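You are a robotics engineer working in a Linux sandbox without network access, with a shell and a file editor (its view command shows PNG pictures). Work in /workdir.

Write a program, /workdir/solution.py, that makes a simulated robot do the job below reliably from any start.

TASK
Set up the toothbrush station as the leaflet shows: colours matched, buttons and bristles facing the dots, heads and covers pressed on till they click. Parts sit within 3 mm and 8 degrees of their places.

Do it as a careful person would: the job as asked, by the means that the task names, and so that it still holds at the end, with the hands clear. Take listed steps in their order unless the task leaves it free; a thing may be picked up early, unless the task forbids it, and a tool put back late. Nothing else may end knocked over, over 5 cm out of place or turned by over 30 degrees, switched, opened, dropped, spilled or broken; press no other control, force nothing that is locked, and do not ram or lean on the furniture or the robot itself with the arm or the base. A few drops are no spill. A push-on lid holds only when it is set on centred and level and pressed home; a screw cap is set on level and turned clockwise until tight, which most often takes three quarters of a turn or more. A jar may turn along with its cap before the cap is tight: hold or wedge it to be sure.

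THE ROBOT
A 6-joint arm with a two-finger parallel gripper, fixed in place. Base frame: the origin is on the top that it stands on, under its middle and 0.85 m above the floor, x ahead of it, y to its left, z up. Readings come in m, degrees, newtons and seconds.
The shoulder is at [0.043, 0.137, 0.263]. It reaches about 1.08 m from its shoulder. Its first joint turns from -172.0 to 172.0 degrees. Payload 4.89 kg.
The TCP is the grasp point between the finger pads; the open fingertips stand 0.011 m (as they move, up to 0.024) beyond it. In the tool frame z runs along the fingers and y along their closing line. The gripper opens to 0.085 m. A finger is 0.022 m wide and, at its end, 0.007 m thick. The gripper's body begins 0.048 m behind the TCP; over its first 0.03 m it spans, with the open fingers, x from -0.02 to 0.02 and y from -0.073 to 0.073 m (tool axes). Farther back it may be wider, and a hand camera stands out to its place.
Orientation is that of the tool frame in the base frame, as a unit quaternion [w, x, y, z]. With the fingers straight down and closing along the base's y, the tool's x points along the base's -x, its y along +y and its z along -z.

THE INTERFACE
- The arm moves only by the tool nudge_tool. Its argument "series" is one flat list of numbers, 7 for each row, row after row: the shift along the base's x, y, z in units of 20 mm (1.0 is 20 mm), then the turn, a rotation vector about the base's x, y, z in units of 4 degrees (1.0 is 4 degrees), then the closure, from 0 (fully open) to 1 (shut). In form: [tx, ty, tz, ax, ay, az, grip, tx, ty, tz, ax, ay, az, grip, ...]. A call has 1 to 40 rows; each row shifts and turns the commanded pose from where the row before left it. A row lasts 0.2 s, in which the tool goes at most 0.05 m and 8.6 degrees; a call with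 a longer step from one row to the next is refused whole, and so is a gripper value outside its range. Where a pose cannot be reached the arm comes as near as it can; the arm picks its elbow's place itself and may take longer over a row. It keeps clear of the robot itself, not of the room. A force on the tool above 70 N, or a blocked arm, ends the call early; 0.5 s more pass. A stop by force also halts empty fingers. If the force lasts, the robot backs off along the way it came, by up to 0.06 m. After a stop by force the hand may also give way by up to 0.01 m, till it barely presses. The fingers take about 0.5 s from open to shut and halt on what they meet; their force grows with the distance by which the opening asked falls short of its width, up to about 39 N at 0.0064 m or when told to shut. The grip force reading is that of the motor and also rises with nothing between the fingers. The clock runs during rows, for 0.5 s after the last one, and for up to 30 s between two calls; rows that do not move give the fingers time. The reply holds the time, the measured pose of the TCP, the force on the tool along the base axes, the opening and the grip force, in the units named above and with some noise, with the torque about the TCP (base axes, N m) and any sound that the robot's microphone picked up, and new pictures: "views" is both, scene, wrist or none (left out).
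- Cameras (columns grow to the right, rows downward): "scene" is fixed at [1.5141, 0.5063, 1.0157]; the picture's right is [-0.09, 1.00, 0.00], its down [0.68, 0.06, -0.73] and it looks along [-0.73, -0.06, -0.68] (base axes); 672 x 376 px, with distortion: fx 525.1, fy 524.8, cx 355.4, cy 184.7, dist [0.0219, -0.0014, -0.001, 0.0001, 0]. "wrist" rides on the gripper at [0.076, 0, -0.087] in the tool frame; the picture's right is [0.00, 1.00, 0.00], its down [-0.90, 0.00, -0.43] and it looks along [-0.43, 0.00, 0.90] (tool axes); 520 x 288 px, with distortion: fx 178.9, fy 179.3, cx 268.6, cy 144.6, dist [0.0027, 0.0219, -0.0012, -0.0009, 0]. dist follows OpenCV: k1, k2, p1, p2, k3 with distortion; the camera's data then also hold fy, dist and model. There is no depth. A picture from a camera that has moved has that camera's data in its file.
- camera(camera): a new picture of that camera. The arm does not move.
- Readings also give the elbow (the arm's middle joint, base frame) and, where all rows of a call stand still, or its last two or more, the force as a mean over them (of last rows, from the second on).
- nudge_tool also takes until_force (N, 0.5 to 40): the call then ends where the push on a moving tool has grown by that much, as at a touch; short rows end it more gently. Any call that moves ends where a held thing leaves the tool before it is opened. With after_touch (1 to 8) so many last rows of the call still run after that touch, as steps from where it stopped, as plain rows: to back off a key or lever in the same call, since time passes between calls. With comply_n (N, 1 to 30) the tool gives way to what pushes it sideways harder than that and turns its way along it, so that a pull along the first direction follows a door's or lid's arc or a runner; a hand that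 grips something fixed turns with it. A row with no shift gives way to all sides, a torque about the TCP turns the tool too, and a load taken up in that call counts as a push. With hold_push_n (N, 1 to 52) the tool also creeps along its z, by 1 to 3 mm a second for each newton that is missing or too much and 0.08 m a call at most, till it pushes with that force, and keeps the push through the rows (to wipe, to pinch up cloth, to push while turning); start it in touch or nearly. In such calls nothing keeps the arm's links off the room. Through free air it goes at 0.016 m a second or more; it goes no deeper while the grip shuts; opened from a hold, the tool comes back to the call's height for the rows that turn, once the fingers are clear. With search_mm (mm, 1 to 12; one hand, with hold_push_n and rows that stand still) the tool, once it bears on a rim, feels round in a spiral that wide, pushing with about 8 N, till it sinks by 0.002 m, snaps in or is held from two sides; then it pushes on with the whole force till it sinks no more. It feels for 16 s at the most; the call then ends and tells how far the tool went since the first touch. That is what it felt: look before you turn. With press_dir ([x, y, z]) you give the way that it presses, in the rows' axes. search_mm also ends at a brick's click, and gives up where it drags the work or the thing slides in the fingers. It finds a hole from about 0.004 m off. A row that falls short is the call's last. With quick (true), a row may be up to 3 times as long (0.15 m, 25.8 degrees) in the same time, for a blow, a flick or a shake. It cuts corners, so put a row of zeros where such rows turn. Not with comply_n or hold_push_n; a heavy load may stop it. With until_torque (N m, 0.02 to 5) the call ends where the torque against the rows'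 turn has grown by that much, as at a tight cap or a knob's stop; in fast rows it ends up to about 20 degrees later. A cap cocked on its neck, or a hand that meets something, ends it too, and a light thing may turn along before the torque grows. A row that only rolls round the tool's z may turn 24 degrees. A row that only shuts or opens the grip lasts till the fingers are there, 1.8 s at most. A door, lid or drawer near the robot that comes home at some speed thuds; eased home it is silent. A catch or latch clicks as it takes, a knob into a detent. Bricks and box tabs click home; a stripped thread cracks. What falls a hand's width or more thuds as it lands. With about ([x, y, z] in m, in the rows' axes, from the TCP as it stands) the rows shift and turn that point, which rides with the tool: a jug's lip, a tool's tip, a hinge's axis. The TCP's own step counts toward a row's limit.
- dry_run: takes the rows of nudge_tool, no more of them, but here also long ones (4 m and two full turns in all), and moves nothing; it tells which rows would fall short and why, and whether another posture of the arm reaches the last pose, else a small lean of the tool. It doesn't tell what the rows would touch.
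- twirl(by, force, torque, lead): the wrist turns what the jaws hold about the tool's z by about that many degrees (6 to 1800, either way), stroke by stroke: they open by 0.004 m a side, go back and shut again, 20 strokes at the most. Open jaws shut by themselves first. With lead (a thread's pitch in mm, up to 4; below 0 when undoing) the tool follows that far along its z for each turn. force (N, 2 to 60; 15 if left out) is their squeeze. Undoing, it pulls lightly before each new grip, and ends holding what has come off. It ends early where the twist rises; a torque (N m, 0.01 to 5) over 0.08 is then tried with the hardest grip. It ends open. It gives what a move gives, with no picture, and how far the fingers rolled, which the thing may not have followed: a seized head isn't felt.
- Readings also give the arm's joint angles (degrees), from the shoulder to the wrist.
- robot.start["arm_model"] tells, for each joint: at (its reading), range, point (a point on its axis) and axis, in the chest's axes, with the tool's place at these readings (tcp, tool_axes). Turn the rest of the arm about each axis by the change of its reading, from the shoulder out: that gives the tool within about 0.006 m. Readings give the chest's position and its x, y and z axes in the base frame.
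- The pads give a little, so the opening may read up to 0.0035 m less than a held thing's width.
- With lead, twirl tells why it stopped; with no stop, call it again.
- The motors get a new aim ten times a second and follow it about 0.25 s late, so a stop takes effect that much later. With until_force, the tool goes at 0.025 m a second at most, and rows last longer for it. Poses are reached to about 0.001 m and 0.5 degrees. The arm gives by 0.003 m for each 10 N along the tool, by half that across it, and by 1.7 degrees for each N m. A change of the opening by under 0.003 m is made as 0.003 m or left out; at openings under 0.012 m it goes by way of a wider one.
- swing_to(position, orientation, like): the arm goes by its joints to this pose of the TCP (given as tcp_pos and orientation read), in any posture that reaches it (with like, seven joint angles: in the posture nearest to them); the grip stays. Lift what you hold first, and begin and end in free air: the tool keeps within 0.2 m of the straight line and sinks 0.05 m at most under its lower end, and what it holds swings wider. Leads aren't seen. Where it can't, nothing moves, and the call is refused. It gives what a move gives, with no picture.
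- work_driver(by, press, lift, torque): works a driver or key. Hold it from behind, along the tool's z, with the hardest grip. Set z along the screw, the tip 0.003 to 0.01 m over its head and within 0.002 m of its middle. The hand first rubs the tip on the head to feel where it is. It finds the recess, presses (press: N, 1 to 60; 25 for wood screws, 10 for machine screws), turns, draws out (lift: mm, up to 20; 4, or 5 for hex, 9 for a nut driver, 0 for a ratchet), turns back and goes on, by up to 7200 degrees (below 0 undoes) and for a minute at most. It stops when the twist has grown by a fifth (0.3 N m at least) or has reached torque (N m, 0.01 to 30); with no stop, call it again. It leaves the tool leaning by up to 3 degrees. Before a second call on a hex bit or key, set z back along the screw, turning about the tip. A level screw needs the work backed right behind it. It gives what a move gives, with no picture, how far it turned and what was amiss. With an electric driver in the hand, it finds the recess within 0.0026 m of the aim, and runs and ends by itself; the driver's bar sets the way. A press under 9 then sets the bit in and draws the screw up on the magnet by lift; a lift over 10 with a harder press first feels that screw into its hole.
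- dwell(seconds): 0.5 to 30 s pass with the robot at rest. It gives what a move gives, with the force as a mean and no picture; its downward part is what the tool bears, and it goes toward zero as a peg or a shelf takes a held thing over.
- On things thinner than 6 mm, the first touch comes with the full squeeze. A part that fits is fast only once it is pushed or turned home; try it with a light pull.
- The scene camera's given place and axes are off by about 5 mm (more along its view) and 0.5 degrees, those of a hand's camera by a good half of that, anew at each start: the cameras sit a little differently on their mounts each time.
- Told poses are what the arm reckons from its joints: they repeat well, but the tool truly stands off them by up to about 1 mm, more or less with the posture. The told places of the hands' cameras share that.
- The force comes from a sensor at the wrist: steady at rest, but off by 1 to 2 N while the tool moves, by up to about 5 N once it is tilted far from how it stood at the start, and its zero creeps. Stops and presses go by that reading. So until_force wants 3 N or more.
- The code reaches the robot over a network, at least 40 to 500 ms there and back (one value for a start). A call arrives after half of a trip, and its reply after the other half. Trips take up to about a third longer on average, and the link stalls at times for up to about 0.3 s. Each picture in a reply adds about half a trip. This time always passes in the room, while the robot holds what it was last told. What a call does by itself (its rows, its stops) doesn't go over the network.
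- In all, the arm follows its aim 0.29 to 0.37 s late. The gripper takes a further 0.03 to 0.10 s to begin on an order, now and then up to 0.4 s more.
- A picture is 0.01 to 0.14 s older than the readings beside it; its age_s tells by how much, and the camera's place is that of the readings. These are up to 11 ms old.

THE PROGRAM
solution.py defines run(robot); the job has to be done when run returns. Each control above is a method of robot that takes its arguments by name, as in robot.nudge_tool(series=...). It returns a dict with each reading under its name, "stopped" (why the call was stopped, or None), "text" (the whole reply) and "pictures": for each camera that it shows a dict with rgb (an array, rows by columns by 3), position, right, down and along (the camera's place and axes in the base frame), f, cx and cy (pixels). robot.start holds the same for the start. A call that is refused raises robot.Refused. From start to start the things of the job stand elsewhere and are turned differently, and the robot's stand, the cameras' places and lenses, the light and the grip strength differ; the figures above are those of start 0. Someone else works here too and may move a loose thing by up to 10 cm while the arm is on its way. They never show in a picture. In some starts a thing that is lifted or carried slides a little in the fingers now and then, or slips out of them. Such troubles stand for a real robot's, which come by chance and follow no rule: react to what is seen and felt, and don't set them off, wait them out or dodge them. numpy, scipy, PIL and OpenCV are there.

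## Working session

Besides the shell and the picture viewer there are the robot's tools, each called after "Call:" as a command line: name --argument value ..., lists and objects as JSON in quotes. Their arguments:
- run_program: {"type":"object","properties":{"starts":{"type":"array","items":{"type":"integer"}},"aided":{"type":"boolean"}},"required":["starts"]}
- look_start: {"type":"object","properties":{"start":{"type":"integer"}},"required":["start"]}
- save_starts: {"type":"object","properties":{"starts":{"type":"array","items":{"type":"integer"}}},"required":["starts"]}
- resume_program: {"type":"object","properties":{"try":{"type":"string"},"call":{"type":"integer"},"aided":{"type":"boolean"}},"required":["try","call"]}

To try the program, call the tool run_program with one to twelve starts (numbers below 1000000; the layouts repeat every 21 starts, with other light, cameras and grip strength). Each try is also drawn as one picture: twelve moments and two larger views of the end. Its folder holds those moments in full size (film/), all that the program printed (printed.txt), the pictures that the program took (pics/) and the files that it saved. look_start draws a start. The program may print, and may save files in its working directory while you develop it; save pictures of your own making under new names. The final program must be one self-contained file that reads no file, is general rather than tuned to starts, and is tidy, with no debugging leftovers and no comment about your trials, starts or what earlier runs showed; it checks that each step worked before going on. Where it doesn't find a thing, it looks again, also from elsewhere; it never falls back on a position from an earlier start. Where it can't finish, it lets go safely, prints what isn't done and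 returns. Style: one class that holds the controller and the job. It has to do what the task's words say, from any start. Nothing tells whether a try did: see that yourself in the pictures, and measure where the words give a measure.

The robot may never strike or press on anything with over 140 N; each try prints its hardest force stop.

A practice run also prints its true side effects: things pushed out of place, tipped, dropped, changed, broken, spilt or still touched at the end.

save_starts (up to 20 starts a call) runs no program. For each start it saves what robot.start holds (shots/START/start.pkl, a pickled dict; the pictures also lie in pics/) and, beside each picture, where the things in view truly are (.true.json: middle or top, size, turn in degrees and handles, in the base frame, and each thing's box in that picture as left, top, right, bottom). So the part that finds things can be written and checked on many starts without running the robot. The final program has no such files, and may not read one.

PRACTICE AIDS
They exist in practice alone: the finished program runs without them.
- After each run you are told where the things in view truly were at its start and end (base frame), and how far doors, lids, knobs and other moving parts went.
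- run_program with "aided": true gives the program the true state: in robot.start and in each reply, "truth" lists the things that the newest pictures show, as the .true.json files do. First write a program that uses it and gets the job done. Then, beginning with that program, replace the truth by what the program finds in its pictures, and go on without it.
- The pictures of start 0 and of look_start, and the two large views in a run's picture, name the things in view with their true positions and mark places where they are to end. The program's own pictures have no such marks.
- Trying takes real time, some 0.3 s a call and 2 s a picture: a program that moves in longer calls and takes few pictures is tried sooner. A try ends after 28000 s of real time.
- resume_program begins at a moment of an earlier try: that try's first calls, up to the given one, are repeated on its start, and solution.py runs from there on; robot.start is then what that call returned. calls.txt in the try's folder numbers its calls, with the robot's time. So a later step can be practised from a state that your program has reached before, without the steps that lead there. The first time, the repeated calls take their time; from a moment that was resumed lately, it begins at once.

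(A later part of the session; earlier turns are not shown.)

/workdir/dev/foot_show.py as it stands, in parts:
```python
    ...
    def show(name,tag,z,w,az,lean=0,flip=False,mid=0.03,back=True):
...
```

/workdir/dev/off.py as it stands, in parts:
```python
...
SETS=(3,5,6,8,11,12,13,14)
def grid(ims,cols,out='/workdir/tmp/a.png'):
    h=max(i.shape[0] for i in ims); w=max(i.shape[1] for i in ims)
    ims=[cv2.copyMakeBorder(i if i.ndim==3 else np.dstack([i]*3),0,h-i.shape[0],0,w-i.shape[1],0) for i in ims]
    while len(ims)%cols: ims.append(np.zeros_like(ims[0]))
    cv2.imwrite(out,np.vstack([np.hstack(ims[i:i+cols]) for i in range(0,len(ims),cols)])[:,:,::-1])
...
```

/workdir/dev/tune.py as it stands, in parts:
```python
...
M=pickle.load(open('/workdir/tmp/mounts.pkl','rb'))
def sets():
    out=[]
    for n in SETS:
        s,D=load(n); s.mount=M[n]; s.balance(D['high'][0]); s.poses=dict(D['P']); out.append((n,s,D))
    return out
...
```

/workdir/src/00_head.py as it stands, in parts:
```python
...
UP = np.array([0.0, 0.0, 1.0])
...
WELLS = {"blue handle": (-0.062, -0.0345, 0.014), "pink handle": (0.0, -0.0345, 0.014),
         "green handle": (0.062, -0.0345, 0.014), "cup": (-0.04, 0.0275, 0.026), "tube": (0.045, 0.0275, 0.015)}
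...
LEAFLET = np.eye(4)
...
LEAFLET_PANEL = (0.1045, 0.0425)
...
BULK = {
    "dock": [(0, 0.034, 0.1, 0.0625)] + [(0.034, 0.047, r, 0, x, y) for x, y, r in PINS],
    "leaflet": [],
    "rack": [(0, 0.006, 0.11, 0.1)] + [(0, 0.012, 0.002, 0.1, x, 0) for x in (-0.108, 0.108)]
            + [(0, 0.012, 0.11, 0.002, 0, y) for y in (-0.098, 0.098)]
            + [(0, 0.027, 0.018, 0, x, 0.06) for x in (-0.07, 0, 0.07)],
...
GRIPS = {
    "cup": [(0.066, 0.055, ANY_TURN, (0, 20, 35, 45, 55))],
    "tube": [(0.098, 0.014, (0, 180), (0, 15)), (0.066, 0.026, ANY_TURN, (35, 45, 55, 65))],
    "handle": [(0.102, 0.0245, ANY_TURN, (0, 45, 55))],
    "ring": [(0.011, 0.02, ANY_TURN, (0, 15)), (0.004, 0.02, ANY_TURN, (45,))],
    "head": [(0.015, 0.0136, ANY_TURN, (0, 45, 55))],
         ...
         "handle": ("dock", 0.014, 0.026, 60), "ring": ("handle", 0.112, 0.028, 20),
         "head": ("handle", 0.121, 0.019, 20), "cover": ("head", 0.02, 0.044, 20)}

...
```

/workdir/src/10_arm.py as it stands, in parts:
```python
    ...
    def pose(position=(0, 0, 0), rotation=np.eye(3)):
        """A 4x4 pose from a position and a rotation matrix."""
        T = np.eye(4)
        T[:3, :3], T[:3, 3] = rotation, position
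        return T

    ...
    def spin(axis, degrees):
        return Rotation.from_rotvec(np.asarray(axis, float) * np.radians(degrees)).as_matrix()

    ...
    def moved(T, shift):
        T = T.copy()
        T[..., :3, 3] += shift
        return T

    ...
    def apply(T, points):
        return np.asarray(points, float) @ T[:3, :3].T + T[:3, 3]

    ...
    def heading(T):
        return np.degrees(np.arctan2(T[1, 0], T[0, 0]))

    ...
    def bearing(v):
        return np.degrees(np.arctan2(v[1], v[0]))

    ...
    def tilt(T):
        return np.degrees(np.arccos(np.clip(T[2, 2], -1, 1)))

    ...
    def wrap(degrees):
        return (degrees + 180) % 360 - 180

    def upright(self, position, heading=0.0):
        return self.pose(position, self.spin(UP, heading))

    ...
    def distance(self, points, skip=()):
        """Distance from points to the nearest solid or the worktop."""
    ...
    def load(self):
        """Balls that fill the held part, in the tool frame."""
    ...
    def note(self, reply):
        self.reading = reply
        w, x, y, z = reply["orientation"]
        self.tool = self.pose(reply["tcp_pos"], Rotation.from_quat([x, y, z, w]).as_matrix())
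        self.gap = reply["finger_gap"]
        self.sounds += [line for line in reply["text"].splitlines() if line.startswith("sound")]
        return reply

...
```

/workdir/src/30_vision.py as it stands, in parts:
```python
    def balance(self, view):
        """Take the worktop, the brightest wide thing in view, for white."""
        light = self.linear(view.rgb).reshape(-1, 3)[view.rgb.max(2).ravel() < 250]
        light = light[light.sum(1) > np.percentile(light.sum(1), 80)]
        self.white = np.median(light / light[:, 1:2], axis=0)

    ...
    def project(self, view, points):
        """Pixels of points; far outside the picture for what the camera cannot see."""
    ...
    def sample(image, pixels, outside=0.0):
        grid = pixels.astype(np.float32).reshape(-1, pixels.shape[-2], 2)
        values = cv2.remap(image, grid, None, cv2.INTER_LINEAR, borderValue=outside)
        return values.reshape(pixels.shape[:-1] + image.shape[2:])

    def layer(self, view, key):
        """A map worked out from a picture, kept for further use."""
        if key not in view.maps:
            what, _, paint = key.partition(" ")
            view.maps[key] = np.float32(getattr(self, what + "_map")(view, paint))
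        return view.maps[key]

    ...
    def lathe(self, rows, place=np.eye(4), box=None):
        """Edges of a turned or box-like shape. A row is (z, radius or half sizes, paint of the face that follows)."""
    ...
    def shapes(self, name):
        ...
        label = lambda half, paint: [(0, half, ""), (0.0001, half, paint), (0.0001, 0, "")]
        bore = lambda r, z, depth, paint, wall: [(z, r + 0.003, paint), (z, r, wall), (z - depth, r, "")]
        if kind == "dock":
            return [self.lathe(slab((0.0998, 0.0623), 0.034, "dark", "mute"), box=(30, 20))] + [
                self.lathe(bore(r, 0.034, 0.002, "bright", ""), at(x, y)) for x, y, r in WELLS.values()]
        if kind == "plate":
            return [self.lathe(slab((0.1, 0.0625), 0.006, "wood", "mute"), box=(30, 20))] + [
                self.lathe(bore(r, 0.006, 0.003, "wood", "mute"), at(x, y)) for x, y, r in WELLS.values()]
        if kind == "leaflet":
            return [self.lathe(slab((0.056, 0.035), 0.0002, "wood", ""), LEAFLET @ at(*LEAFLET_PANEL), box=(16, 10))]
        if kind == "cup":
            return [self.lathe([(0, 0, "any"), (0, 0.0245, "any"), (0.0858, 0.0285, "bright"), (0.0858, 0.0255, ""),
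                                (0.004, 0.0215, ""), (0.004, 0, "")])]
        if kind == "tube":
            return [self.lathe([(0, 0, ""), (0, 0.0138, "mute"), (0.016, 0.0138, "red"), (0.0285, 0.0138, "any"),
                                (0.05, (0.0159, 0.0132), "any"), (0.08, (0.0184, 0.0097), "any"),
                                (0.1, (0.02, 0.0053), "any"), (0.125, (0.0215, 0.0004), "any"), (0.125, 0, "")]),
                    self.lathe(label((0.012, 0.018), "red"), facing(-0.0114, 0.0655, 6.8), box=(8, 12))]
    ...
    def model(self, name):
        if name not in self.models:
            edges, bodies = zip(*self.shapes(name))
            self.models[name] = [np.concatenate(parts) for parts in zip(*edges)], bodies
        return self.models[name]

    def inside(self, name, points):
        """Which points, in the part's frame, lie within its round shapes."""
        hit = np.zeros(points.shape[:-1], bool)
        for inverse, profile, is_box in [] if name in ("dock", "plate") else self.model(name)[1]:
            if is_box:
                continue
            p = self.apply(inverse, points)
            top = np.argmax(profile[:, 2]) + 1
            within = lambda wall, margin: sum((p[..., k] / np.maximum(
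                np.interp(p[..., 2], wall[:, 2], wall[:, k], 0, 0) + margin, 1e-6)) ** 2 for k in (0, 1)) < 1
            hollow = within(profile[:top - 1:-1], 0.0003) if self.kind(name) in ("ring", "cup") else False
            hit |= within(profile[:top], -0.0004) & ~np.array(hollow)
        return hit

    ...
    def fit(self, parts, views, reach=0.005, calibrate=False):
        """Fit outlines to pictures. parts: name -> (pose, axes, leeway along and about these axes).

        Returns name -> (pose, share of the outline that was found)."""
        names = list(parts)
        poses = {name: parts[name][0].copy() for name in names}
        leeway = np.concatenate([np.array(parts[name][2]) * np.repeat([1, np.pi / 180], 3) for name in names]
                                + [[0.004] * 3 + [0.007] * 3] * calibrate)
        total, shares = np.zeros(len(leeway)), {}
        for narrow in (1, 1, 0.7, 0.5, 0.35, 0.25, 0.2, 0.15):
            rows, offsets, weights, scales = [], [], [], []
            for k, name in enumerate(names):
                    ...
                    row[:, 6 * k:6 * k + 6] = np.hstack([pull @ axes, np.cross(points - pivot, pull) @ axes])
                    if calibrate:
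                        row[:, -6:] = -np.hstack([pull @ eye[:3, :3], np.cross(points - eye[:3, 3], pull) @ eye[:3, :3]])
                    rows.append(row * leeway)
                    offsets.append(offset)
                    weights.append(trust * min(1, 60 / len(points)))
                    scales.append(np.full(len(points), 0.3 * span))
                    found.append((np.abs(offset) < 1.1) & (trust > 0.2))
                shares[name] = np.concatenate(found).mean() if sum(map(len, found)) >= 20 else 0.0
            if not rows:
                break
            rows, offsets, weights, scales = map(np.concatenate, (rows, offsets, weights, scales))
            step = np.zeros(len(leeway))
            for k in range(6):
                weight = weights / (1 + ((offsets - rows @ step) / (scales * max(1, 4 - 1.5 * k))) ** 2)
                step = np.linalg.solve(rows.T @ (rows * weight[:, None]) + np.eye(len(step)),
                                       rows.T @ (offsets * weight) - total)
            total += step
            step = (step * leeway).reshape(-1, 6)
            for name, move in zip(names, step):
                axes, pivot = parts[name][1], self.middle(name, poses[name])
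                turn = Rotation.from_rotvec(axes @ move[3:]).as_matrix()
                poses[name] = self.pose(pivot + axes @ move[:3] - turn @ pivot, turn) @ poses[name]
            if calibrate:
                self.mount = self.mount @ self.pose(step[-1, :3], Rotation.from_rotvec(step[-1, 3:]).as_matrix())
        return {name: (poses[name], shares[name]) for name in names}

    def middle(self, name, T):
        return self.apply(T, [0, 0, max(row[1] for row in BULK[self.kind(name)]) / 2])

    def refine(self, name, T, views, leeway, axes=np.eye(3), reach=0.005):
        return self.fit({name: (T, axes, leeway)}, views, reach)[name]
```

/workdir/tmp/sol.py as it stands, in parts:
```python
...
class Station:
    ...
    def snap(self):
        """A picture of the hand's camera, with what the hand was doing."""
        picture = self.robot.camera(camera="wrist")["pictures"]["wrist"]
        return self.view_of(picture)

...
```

```bash
cd /workdir; awk '$1>=119 && $1<=128 || $1>=151 && $1<=157 || $1>=235 && $1<=241' runs/013_start1/calls.log | cut -c1-300; grep -c . runs/013_start1/calls.log; grep -h "\['" runs/013_start1/calls.log | cut -c1-400 | head
```

```text
119 cam
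120 257.4 7  [0.723, -0.1133, 0.1888] F [0.1, -0.2, 0.8] [-0.04, -0.06, 0.19] g 0.014 46.8  
121 259.3 6  [0.7225, -0.1124, 0.1896] F [0.1, 0.0, -0.1] [0.2, -0.05, -0.02] g 0.014 46.4  
122 261.2 6  [0.7217, -0.1132, 0.1891] F [-0.5, 0.0, -0.1] [-0.35, 0.05, 0.04] g 0.014 45.9  
123 262.9 9 {'until_force': 5} [0.7225, -0.113, 0.1761] F [-0.1, -0.1, -0.9]  g 0.014 47.0 stopped in row 6: the force on the tool changed by as much as was aske 
124 265.6 10 {'hold_push_n': 30, 'press_dir': [0, 0, -1]} [0.7248, -0.1136, 0.1618] F [-2.5, 2.5, 26.6] [-1.88, 1.62, 19.5] g 0.0132 46.6  ['heard: snap']
125 267.3 2  [0.7246, -0.1135, 0.1608] F [-0.1, 0.4, 0.6] [-0.2, 0.38, 0.68] g 0.028 0.1  
126 268.9 4  [0.7221, -0.113, 0.1683] F [-0.1, -0.1, 0.1]  g 0.028 0.1  
127 270.4 4  [0.722, -0.1129, 0.2091] F [-0.5, -0.3, 0.6]  g 0.028 0.1  
128 cam
151 327.4 7  [0.7227, -0.1123, 0.2491] F [-0.6, 0.2, 0.5] [-0.34, 0.14, 0.46] g 0.0252 47.1  
152 329.3 6  [0.7221, -0.1122, 0.2493] F [-0.1, 0.1, 0.3] [-0.04, 0.11, 0.21] g 0.0252 46.4  
153 332.6 16 {'until_force': 5} [0.7221, -0.1124, 0.2067] F [0.0, 0.3, 0.7]  g 0.0252 47.3 stopped in row 13: the force on the tool changed by as much as was ask 
154 335.2 10 {'hold_push_n': 30, 'press_dir': [0, 0, -1]} [0.7232, -0.1129, 0.2054] F [-1.4, 1.1, 29.3] [-1.35, 0.98, 25.09] g 0.0252 46.8  ['heard: snap']
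155 337.0 2  [0.7228, -0.1128, 0.2043] F [-0.3, -0.1, 0.3] [-0.38, 0.1, 0.6] g 0.0396 0.0  
156 338.5 4  [0.7219, -0.112, 0.2106] F [0.1, -0.2, 0.2]  g 0.0396 0.1  
157 340.1 4  [0.7215, -0.1119, 0.2507] F [0.0, 0.1, 0.0]  g 0.0396 0.0  
235 504.6 7  [0.7132, -0.0495, 0.19] F [-0.3, 1.0, 0.7] [-0.04, 0.57, 0.54] g 0.0136 46.4  
236 506.5 6  [0.7132, -0.0495, 0.1896] F [-0.3, 0.4, 0.6] [-0.31, 0.44, 0.61] g 0.0136 46.8  
237 508.4 6  [0.7134, -0.0497, 0.1904] F [0.1, 0.5, 0.2] [-0.08, 0.4, 0.4] g 0.0136 46.6  
238 510.2 9 {'until_force': 5} [0.713, -0.0504, 0.1762] F [0.3, 0.7, -0.6]  g 0.0136 47.2 stopped in row 6: the force on the tool changed by as much as was aske 
239 512.9 10 {'hold_push_n': 30, 'press_dir': [0, 0, -1]} [0.715, -0.0509, 0.1649] F [-2.4, 1.7, 30.1] [-1.74, 1.34, 20.82] g 0.0136 46.9  ['heard: snap']
240 514.6 2  [0.7148, -0.0509, 0.1639] F [-0.6, 0.3, 0.3] [-0.45, 0.51, 0.96] g 0.0276 0.0  
241 516.1 4  [0.7129, -0.0504, 0.1709] F [-0.1, 0.8, 0.3]  g 0.0276 0.0  
273
124 265.6 10 {'hold_push_n': 30, 'press_dir': [0, 0, -1]} [0.7248, -0.1136, 0.1618] F [-2.5, 2.5, 26.6] [-1.88, 1.62, 19.5] g 0.0132 46.6  ['heard: snap']
154 335.2 10 {'hold_push_n': 30, 'press_dir': [0, 0, -1]} [0.7232, -0.1129, 0.2054] F [-1.4, 1.1, 29.3] [-1.35, 0.98, 25.09] g 0.0252 46.8  ['heard: snap']
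239 512.9 10 {'hold_push_n': 30, 'press_dir': [0, 0, -1]} [0.715, -0.0509, 0.1649] F [-2.4, 1.7, 30.1] [-1.74, 1.34, 20.82] g 0.0136 46.9  ['heard: snap']
269 576.0 10 {'hold_push_n': 30, 'press_dir': [0, 0, -1]} [0.7158, -0.0516, 0.2035] F [-1.4, 1.1, 30.8] [-1.22, 0.79, 25.12] g 0.0256 46.9  ['heard: snap']
```

View /workdir/runs/013_start1/film/11_581s.png

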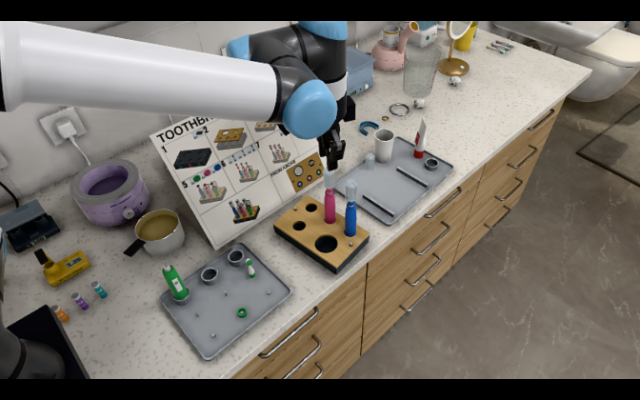

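```bash
cd /workdir
python3 - <<'E'
p='src/00_head.py'; t=open(p).read()
t=t.replace('"head": ("handle", 0.121, 0.019, 20), "cover": ("head", 0.02, 0.044, 20)','"head": ("handle", 0.12, 0.02, 20), "cover": ("head", 0.0245, 0.04, 20)'); open(p,'w').write(t)
p='src/10_arm.py'; t=open(p).read()
t=t.replace('''[line for line in reply["text"].splitlines() if line.startswith("sound")]''','''[line for line in reply["text"].splitlines() if line.startswith("heard")]'''); open(p,'w').write(t)
E
cat > tmp/t6.py <<'E'
import sys; sys.path.insert(0,'/workdir/dev')
from tune import *
np.set_printoptions(precision=3)
out=[]
for n in range(21):
    st=pickle.load(open(f'/workdir/shots/{n}/start.pkl','rb')); c=st['pictures']['scene']; p=np.array(c['position']); a=np.array(c['along']); x=p-a*p[2]/a[2]
    b=np.degrees(np.arctan2(x[1],x[0])); out.append((round(b-round(b/45)*45),round(np.hypot(*x[:2]),2)))
print(out)
S=sets(); ims=[]
for n,s,D in S:
    vs=D['high']+D['over'][1:3]; best=None
    for du in (-.02,0,.02):
        T,sh=s.refine('leaflet',s.bench@s.pose([.68+du,.097,0]),vs,(.03,.03,.0003,.3,.1,5),s.bench[:3,:3],.015) if 0 else s.fit({'leaflet':(s.bench@s.pose([.68+du,.097,0]),s.bench[:3,:3],(.03,.03,.0003,.3,.1,5))},vs,.015)['leaflet']
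        if best is None or sh>best[1]: best=T,sh
    T=best[0]; L=np.linalg.inv(s.bench)@T; print(n,L[:3,3],round(s.heading(L),1),round(s.heading(T),1),T[:2,3]@s.bench[:2,:2],round(best[1],2))
    if n in(3,8):
        F=T@sol.LEAFLET; X,Y=np.meshgrid(np.arange(-.27,.27,.0008),np.arange(.35,-.03,-.0008)); v=D['high'][0] if n==3 else D['over'][1]
        im=s.sample(v.rgb,s.project(v,s.apply(F,np.dstack([X,Y,0*X])))).copy()
        for x in np.arange(-.25,.27,.05):
            for y in np.arange(0,.35,.05): cv2.drawMarker(im,(int(round((x+.27)/.0008)),int(round((.35-y)/.0008))),(255,0,0) if abs(x)+abs(y)>1e-6 else (0,255,0),0,7)
        ims.append(im)
grid(ims,2)
E
sed -i 's/    "leaflet": \[\],/    "leaflet": [(0, 0.002, 0.2, 0.001)],/' src/00_head.py; python3 tmp/t6.py
```

```text
[(-1, np.float64(0.59)), (2, np.float64(0.82)), (-3, np.float64(0.8)), (0, np.float64(0.66)), (4, np.float64(0.8)), (0, np.float64(0.6)), (4, np.float64(0.6)), (-1, np.float64(0.59)), (-9, np.float64(0.71)), (1, np.float64(0.63)), (-1, np.float64(0.78)), (0, np.float64(0.82)), (4, np.float64(0.62)), (-9, np.float64(0.71)), (-4, np.float64(0.67)), (3, np.float64(0.62)), (-1, np.float64(0.82)), (-2, np.float64(0.61)), (-2, np.float64(0.82)), (-7, np.float64(0.64)), (9, np.float64(0.59))]
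3 [0.668 0.105 0.   ] 0.6 45.6 [0.629 0.1  ] 0.79
5 [0.668 0.09  0.   ] 0.5 -44.5 [0.679 0.099] 0.79
6 [0.69  0.092 0.   ] 0.4 0.4 [0.68  0.099] 0.79
8 [0.685 0.1   0.   ] 1.0 1.0 [0.679 0.098] 0.74
11 [0.676 0.1   0.   ] 0.6 0.6 [0.68  0.099] 0.88
12 [0.679 0.098 0.   ] 0.6 0.6 [0.68 0.15] 0.83
13 [0.696 0.106 0.   ] 0.5 0.5 [0.68  0.099] 0.79
14 [0.675 0.089 0.   ] 1.3 1.3 [0.68  0.097] 0.86
```

View /workdir/tmp/a.png

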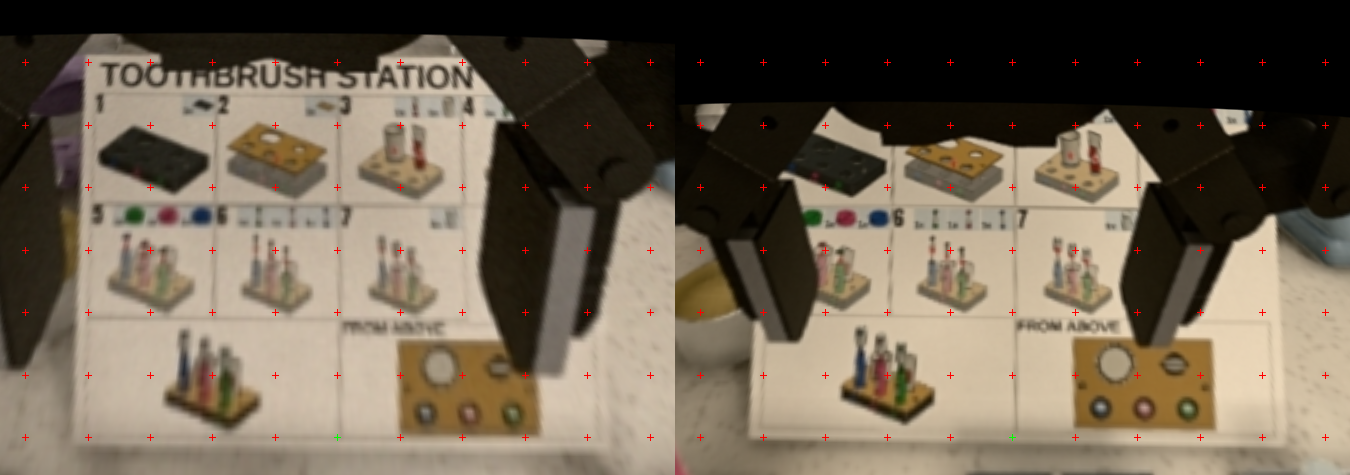

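```bash
cd /workdir
python3 - <<'E'
p='src/30_vision.py'; t=open(p).read()
t=t.replace('''        if kind == "leaflet":
            return [self.lathe(''','''        if kind in ("rack", "tray"):
            return [self.lathe(slab(BULK[kind][0][2:], 0.011, "dark", "dark"), box=(30, 24))]
        if kind == "leaflet":
            return [self.lathe(''')
t=t.replace('''        Returns name -> (pose, share of the outline that was found)."""''','''        Gives each name its pose, the share of its outline that was found, and the number of outline points."""''')
t=t.replace('''                shares[name] = np.concatenate(found).mean() if sum(map(len, found)) >= 20 else 0.0
''','''                count = sum(map(len, found))
                shares[name] = (np.concatenate(found).mean() if count >= 20 else 0.0), count
''')
t=t.replace('''        return {name: (poses[name], shares[name]) for name in names}''','''        return {name: SimpleNamespace(pose=poses[name], share=shares[name][0], count=shares[name][1]) for name in names}''')
t=t.replace('''[] if name in ("dock", "plate") else self.model(name)[1]''','''[] if name in ("dock", "plate") else self.model(name)[1]''')
open(p,'w').write(t)
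p='src/00_head.py'; t=open(p).read()
t=t.replace('''    "leaflet": [(0, 0.002, 0.2, 0.001)],''','''    "leaflet": [(0, 0.002, 0.21, 0.001)],'''); open(p,'w').write(t)
E
cat > src/35_find.py <<'E'

    # ------------------------------------------------------------------ searching

    def probes(self, name):
        """Groups of points in and round a thing, with the paint that they show (weight over 0) or do not show."""
        kind, colour = self.kind(name), name.split()[0]
        axis = lambda *heights: [(0, 0, z) for z in heights]
        circle = lambda r, *heights, n=8: [(r * np.cos(a), r * np.sin(a), z) for z in heights
                                           for a in np.linspace(0, 2 * np.pi, n, endpoint=False)]
        frame = lambda x, y, z: [(x * i, y * j, z) for i in np.linspace(-1, 1, 7) for j in np.linspace(-1, 1, 5)
                                 if max(abs(i), abs(j)) == 1]
        if kind == "dock":
            return [(frame(0.092, 0.055, 0.034) + frame(0.05, 0.02, 0.034), "dark", 1), (frame(0.125, 0.087, 0.016), "dark", -1)]
        if kind == "plate":
            return [(frame(0.095, 0.057, 0.006), "wood", 1), (frame(0.11, 0.073, 0.006), "wood", -0.6),
                    ([(x, y, 0.006) for x, y, _ in WELLS.values()], "wood", -0.4)]
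        if kind == "leaflet":
            panel = lambda x, y: self.apply(LEAFLET, np.array(frame(x, y, 0)) + [*LEAFLET_PANEL, 0])
            return [(panel(0.05, 0.029), "wood", 1), (panel(0.066, 0.045), "wood", -1)]
        if kind in ("rack", "tray"):
            x, y = BULK[kind][0][2:]
            return [(frame(x - 0.008, y - 0.008, 0.008), "shade", -3), (frame(x + 0.012, y + 0.012, 0.008), "shade", 3)]
        if kind == "cup":
            return [(circle(0.027, 0.0858, n=16), "shade", 6), (circle(0.0215, 0.0858, n=16), "shade", -4.5),
                    (circle(0.0325, 0.0858, n=16), "shade", -1.5)]
        if kind == "tube":
            return [(circle(0.007, 0.022), "red", 1), (circle(0.024, 0.022), "red", -0.6), ([(0, -0.011, 0.065)], "red", 0.2),
                    (axis(0.1, 0.115), "pale", 0.2)]
        if kind == "handle":
            return [(axis(0.035, 0.045, 0.095, 0.105) + circle(0.009, 0.07, 0.1), colour, 1), (circle(0.025, 0.07, 0.1), colour, -0.8)]
        if kind == "ring":
            return [(circle(0.008, 0.008), colour, 1), (axis(0.008), colour, -0.3), (circle(0.016, 0.008), colour, -0.8)]
        if kind == "head":
            return [(axis(0.01), colour, 0.5), ([(0, -0.0045, 0.058)], colour, 0.7), (axis(0.035), "pale", 0.2),
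                    (circle(0.014, 0.058), colour, -0.7), (circle(0.014, 0.01), colour, -0.5)]
        return [(circle(0.007, 0.008, 0.0235, 0.039, n=4), "clear", 1), (circle(0.021, 0.012, 0.035), "clear", -0.7),
                (axis(-0.01, 0.057), "clear", -0.3)]

    def attitudes(self, name, rests):
        """The ways in which a thing may stand or lie on surfaces of these heights, in the bench's axes."""
        kind = self.kind(name)
        if kind in ("rack", "tray", "leaflet"):
            return [self.upright([0, 0, 0], turn) for turn in range(-24, 25, 4)]
        if kind in ("dock", "plate"):
            heights = [0] if kind == "dock" else [0.003, 0.018, 0.034]
            return [self.upright([0, 0, z], turn) for z in heights for turn in range(0, 360, 6)]
        turns = range(0, 360, 45) if kind in ("head", "tube") else [0]
        standing = [self.upright([0, 0, z], turn) for z in rests for turn in turns]
        lying = [self.lying(name, [0, 0, z], self.spin(UP, turn) @ self.spin([0, 1, 0], 90))
                 for z in rests for turn in range(0, 360, 15)]
        return standing + lying

    def lying(self, name, spot, rotation):
        """The pose of a part that lies with its middle over a spot."""
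        return self.pose(spot + BULK[self.kind(name)][0][2] * UP, rotation) @ self.pose(-self.middle(name, np.eye(4)))

    def scan(self, name, views, area, rests, count):
        """The likeliest poses of a thing within an area of the bench (left, front, right, back), by its paints."""
        step = 0.005 if self.kind(name) in ("dock", "plate", "leaflet", "rack", "tray") else 0.0025
        pad = int((0.19 if step > 0.004 else 0.09) / step)
        u, v = np.meshgrid(*(low + step * np.arange(-pad, int((high - low) / step) + pad)
                             for low, high in zip(area[:2], area[2:])))
        sights, slices = {}, {}

        def level(paint, k):
            if k not in sights:
                points = self.apply(self.bench, np.dstack([u, v, np.full(u.shape, 0.004 * k)])).astype(np.float32)
                pixels = [self.project(view, points) for view in views]
                sights[k] = [(p, self.sample(self.layer(view, "free hand") * self.layer(view, "free load"), p)
                              / ((points - view.told[:3, 3]) ** 2).sum(2)) for view, p in zip(views, pixels)]
            if (paint, k) not in slices:
                total = sum(w * self.sample(self.layer(view, "match " + paint), p) for view, (p, w) in zip(views, sights[k]))
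                weight = sum(w for _, w in sights[k])
                slices[paint, k] = np.float32(np.where(weight > 0.1, total / (weight + 1e-6), 0.7 * (paint == "shade")))
            return slices[paint, k]

        rows, columns = u.shape[0] - 2 * pad, u.shape[1] - 2 * pad
        attitudes = self.attitudes(name, rests)
        scores = np.zeros((len(attitudes), rows, columns), np.float32)
        for score, T in zip(scores, attitudes):
            for points, paint, weight in self.probes(name):
                for i, j, k in np.round(self.apply(T, points) / [step, step, 0.004]).astype(int):
                    score += weight / len(points) * level(paint, k)[pad + j:pad + j + rows, pad + i:pad + i + columns]
        found = []
        standing = np.array([self.tilt(T) < 30 for T in attitudes])
        for group in (np.flatnonzero(standing), np.flatnonzero(~standing)):
            best = scores[group].max(0, initial=0)
            j, i = np.nonzero((best == ndimage.maximum_filter(best, 9)) & (best > 0.12))
            for k in np.argsort(-best[j, i])[:20]:
                T = attitudes[group[scores[group, j[k], i[k]].argmax()]]
                found.append((best[j[k], i[k]], self.bench @ self.moved(T, [area[0] + i[k] * step, area[1] + j[k] * step, 0])))
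        found.sort(key=lambda pair: -pair[0])
        return [(score, T) for score, T in found if self.vacant(name, T)][:count]

    def vacant(self, name, T):
        """Whether a part could be at a pose without being inside something else."""
        if self.kind(name) not in GRIPS:
            return True
        return self.distance(self.middle(name, T), (name, "rack", "tray", "clutter")) > 0.5 * BULK[self.kind(name)][0][2]

    def settle_on(self, name, T, views, slack=1.0):
        """Fit a thing's outline near a pose in which it stands or lies; slack is how doubtful that pose is."""
        if self.kind(name) not in GRIPS:
            height = 0.003 if name == "plate" else 0.0002
            return self.refine(name, T, views, (0.01, 0.01, height, 0.1, 0.1, 5), self.bench[:3, :3], 0.005 * slack)
        if 30 < self.tilt(T) < 150:
            axes = self.spin(UP, self.bearing(T[:3, 2]))
            return self.refine(name, T, views, (0.005, 0.005, 0.002, 12, 2, 10), axes, 0.004 * slack)
        return self.refine(name, T, views, (0.005, 0.005, 0.002, 0.5, 0.5, 12), np.eye(3), 0.004 * slack)

    def orient(self, name, T, views):
        """The best fit among the turns and ends-over of a thing that look much alike."""
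        kind = self.kind(name)
        turns = {"dock": 2, "plate": 2, "handle": 10, "head": 6, "tube": 8}.get(kind, 1)
        poses = [T @ self.upright([0, 0, 0], 360 * k / turns) for k in range(turns)]
        if kind in ("cover", "cup") or kind in ("handle", "head") and self.tilt(T) > 30:
            over = self.pose(2 * self.middle(name, np.eye(4)), self.spin([1, 0, 0], 180))
            poses += [pose @ over for pose in poses]
        return max((self.settle_on(name, pose, views) for pose in poses), key=lambda fit: (fit.share - 0.35) * fit.count)

    def detect(self, name, views, area, rests=(0.004,)):
        """Find a thing in pictures; None if nothing in the area looks enough like it."""
        fits = []
        for score, T in self.scan(name, views, area, rests, 5):
            fit = self.settle_on(name, T, views, 1.8)
            fits.append((min(score, 0.8) + fit.share, fit.pose))
        for _, T in sorted(fits, key=lambda pair: -pair[0])[:2]:
            fit = self.orient(name, T, views)
            if fit.share > 0.45 and self.vacant(name, fit.pose):
                return fit
        return None
E
cat > tmp/t10.py <<'E'
import sys; sys.path.insert(0,'/workdir/dev')
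from tune import *
np.set_printoptions(precision=1)
CP=pickle.load(open('/workdir/tmp/cp.pkl','rb'))
for n in SETS[int(sys.argv[1])::2]:
    s,D=load(n); s.mount=M[n]; s.balance(D['high'][0]); s.poses={}; s.bench=s.bench@s.pose([.68,.099,0]); t=time.time(); out=[]
    vs=D['over']+D['high']; area=(-.45,-.28,.52,.17)
    for name in ['leaflet','plate','dock','rack','tray']+[c+' '+k for k in('handle','head','ring') for c in sol.COLOURS]+['tube','cup']+list(sol.COVERS):
        c=s.scan(name,vs,area,(.004,),5); f=s.detect(name,vs,area)
        sc='/'.join(f'{x[0]:.2f}' for x in c[:2])
        if f is None: out.append(f'{name}: NONE {sc}'); continue
        s.poses[name]=f.pose
        if name in D['P']:
            G=D['P'][name] if 'cover' not in name else min((CP[n,k] for k in sol.COVERS),key=lambda T:np.linalg.norm(s.middle(name,T)-s.middle(name,f.pose)))
            e=np.linalg.norm(s.middle(name,f.pose)-s.middle(name,G))*1000; a=np.degrees(np.arccos(np.clip(f.pose[:3,2]@G[:3,2],-1,1))); y=0 if s.kind(name) in sol.ROUND else s.wrap(s.heading(f.pose)-s.heading(G))
            out.append(f"{name[0]+s.kind(name)[:3]} {sc} s{f.share:.2f}"+(f' ERR {e:.0f}mm a{a:.0f} y{y:.0f}' if e>3 or a>8 or abs(y)>8 else ''))
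        else:
            L=np.linalg.inv(D['P']['plate'] if name=='tray' else D['P']['blue handle'] if name=='rack' else s.bench)@f.pose; out.append(f"{name} {sc} s{f.share:.2f} {L[:2,3]*1000} {s.heading(L):.1f}")
    print(n,' | '.join(out),round(time.time()-t),flush=True)
E
export OMP_NUM_THREADS=1 OPENBLAS_NUM_THREADS=1; python3 tmp/t10.py 0 > tmp/o0 2>&1 & sleep 1; python3 tmp/t10.py 1 > tmp/o1 2>&1; wait; cat tmp/o0 tmp/o1
```

```text
Traceback (most recent call last):
  File "/workdir/tmp/t10.py", line 9, in <module>
    c=s.scan(name,vs,area,(.004,),5); f=s.detect(name,vs,area)
  File "/workdir/tmp/sol.py", line 782, in scan
    score += weight / len(points) * level(paint, k)[pad + j:pad + j + rows, pad + i:pad + i + columns]
ValueError: operands could not be broadcast together with shapes (90,194) (90,0) (90,194) 
Traceback (most recent call last):
  File "/workdir/tmp/t10.py", line 9, in <module>
    c=s.scan(name,vs,area,(.004,),5); f=s.detect(name,vs,area)
  File "/workdir/tmp/sol.py", line 782, in scan
    score += weight / len(points) * level(paint, k)[pad + j:pad + j + rows, pad + i:pad + i + columns]
ValueError: operands could not be broadcast together with shapes (90,194) (90,0) (90,194) 
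```

```bash
cd /workdir; ls -la . src dev tmp | head -100; wc -l src/*.py
```

```text
.:
total 104
drwxr-xr-x  9 agent agent  4096 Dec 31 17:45 .
drwxr-xr-x 22 root  root   4096 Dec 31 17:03 ..
-rwxr-xr-x  1 agent agent   158 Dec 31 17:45 build.sh
drwxr-xr-x  3 agent agent  4096 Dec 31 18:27 dev
drwxr-xr-x  2 agent agent  4096 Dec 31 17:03 pics
drwxr-xr-x 22 agent agent  4096 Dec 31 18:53 runs
drwxr-xr-x 30 agent agent  4096 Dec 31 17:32 shots
-rw-r--r--  1 agent agent 53566 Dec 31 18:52 solution.py
drwxr-xr-x  2 agent agent  4096 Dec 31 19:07 src
drwxr-xr-x  3 agent agent  4096 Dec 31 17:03 start0
drwxr-xr-x  2 agent agent  4096 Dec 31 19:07 tmp

dev:
total 52
drwxr-xr-x 3 agent agent 4096 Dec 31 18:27 .
drwxr-xr-x 9 agent agent 4096 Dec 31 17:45 ..
drwxr-xr-x 2 agent agent 4096 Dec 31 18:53 __pycache__
-rw-r--r-- 1 agent agent 1778 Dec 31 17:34 base.py
-rw-r--r-- 1 agent agent 1630 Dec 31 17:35 cam.py
-rw-r--r-- 1 agent agent 2111 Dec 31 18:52 devtools.py
-rw-r--r-- 1 agent agent 1645 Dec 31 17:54 foot_data.py
-rw-r--r-- 1 agent agent 2639 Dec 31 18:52 foot_p1.py
-rw-r--r-- 1 agent agent 1770 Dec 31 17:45 foot_show.py
-rw-r--r-- 1 agent agent 2115 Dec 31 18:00 off.py
-rw-r--r-- 1 agent agent  794 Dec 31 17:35 show.py
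-rw-r--r-- 1 agent agent  804 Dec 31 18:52 truth.py
-rw-r--r-- 1 agent agent 2594 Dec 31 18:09 tune.py

src:
total 84
drwxr-xr-x 2 agent agent  4096 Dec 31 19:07 .
drwxr-xr-x 9 agent agent  4096 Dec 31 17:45 ..
-rw-r--r-- 1 agent agent  4135 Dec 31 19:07 00_head.py
-rw-r--r-- 1 agent agent 14481 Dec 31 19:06 10_arm.py
-rw-r--r-- 1 agent agent  2436 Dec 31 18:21 20_look.py
-rw-r--r-- 1 agent agent 18082 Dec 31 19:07 30_vision.py
-rw-r--r-- 1 agent agent  8531 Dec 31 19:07 35_find.py
-rw-r--r-- 1 agent agent 10694 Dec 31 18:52 40_hands.py
-rw-r--r-- 1 agent agent  1383 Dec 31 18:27 50_see.py

tmp:
total 13568
drwxr-xr-x 2 agent agent    4096 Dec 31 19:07 .
drwxr-xr-x 9 agent agent    4096 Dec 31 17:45 ..
-rw-r--r-- 1 agent agent  644773 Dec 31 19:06 a.png
-rw-r--r-- 1 agent agent 2853371 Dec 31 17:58 b.png
-rw-r--r-- 1 agent agent     176 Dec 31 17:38 cal2.npy
-rw-r--r-- 1 agent agent    4143 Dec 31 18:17 cp.pkl
-rw-r--r-- 1 agent agent    2942 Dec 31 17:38 geo.py
-rw-r--r-- 1 agent agent   25459 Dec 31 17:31 layouts.txt
-rw-r--r-- 1 agent agent    1418 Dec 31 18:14 mounts.pkl
-rw-r--r-- 1 agent agent     390 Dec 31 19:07 o0
-rw-r--r-- 1 agent agent     390 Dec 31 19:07 o1
-rw-r--r-- 1 agent agent 1744135 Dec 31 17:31 s0.png
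-rw-r--r-- 1 agent agent 2526776 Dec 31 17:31 sheet0.png
-rw-r--r-- 1 agent agent 2578686 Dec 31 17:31 sheet1.png
-rw-r--r-- 1 agent agent 2503969 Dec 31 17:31 sheet2.png
-rw-r--r-- 1 agent agent  855263 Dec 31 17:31 sheet3.png
-rw-r--r-- 1 agent agent   59742 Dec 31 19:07 sol.py
-rw-r--r-- 1 agent agent     460 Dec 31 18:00 t1.py
-rw-r--r-- 1 agent agent    1549 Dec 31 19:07 t10.py
-rw-r--r-- 1 agent agent     627 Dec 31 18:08 t2.py
-rw-r--r-- 1 agent agent    1554 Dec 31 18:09 t3.py
-rw-r--r-- 1 agent agent    1102 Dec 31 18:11 t4.py
-rw-r--r-- 1 agent agent    1442 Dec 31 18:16 t5.py
-rw-r--r-- 1 agent agent    1407 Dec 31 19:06 t6.py
-rw-r--r-- 1 agent agent    1767 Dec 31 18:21 t7.py
-rw-r--r-- 1 agent agent     523 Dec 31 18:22 t8.py
-rw-r--r-- 1 agent agent    1342 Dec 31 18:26 t9.py
-rw-r--r-- 1 agent agent     665 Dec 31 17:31 tab.py
-rw-r--r-- 1 agent agent     246 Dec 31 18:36 v1.py
   86 src/00_head.py
  283 src/10_arm.py
   40 src/20_look.py
  290 src/30_vision.py
  131 src/35_find.py
  200 src/40_hands.py
   26 src/50_see.py
 1056 total
```

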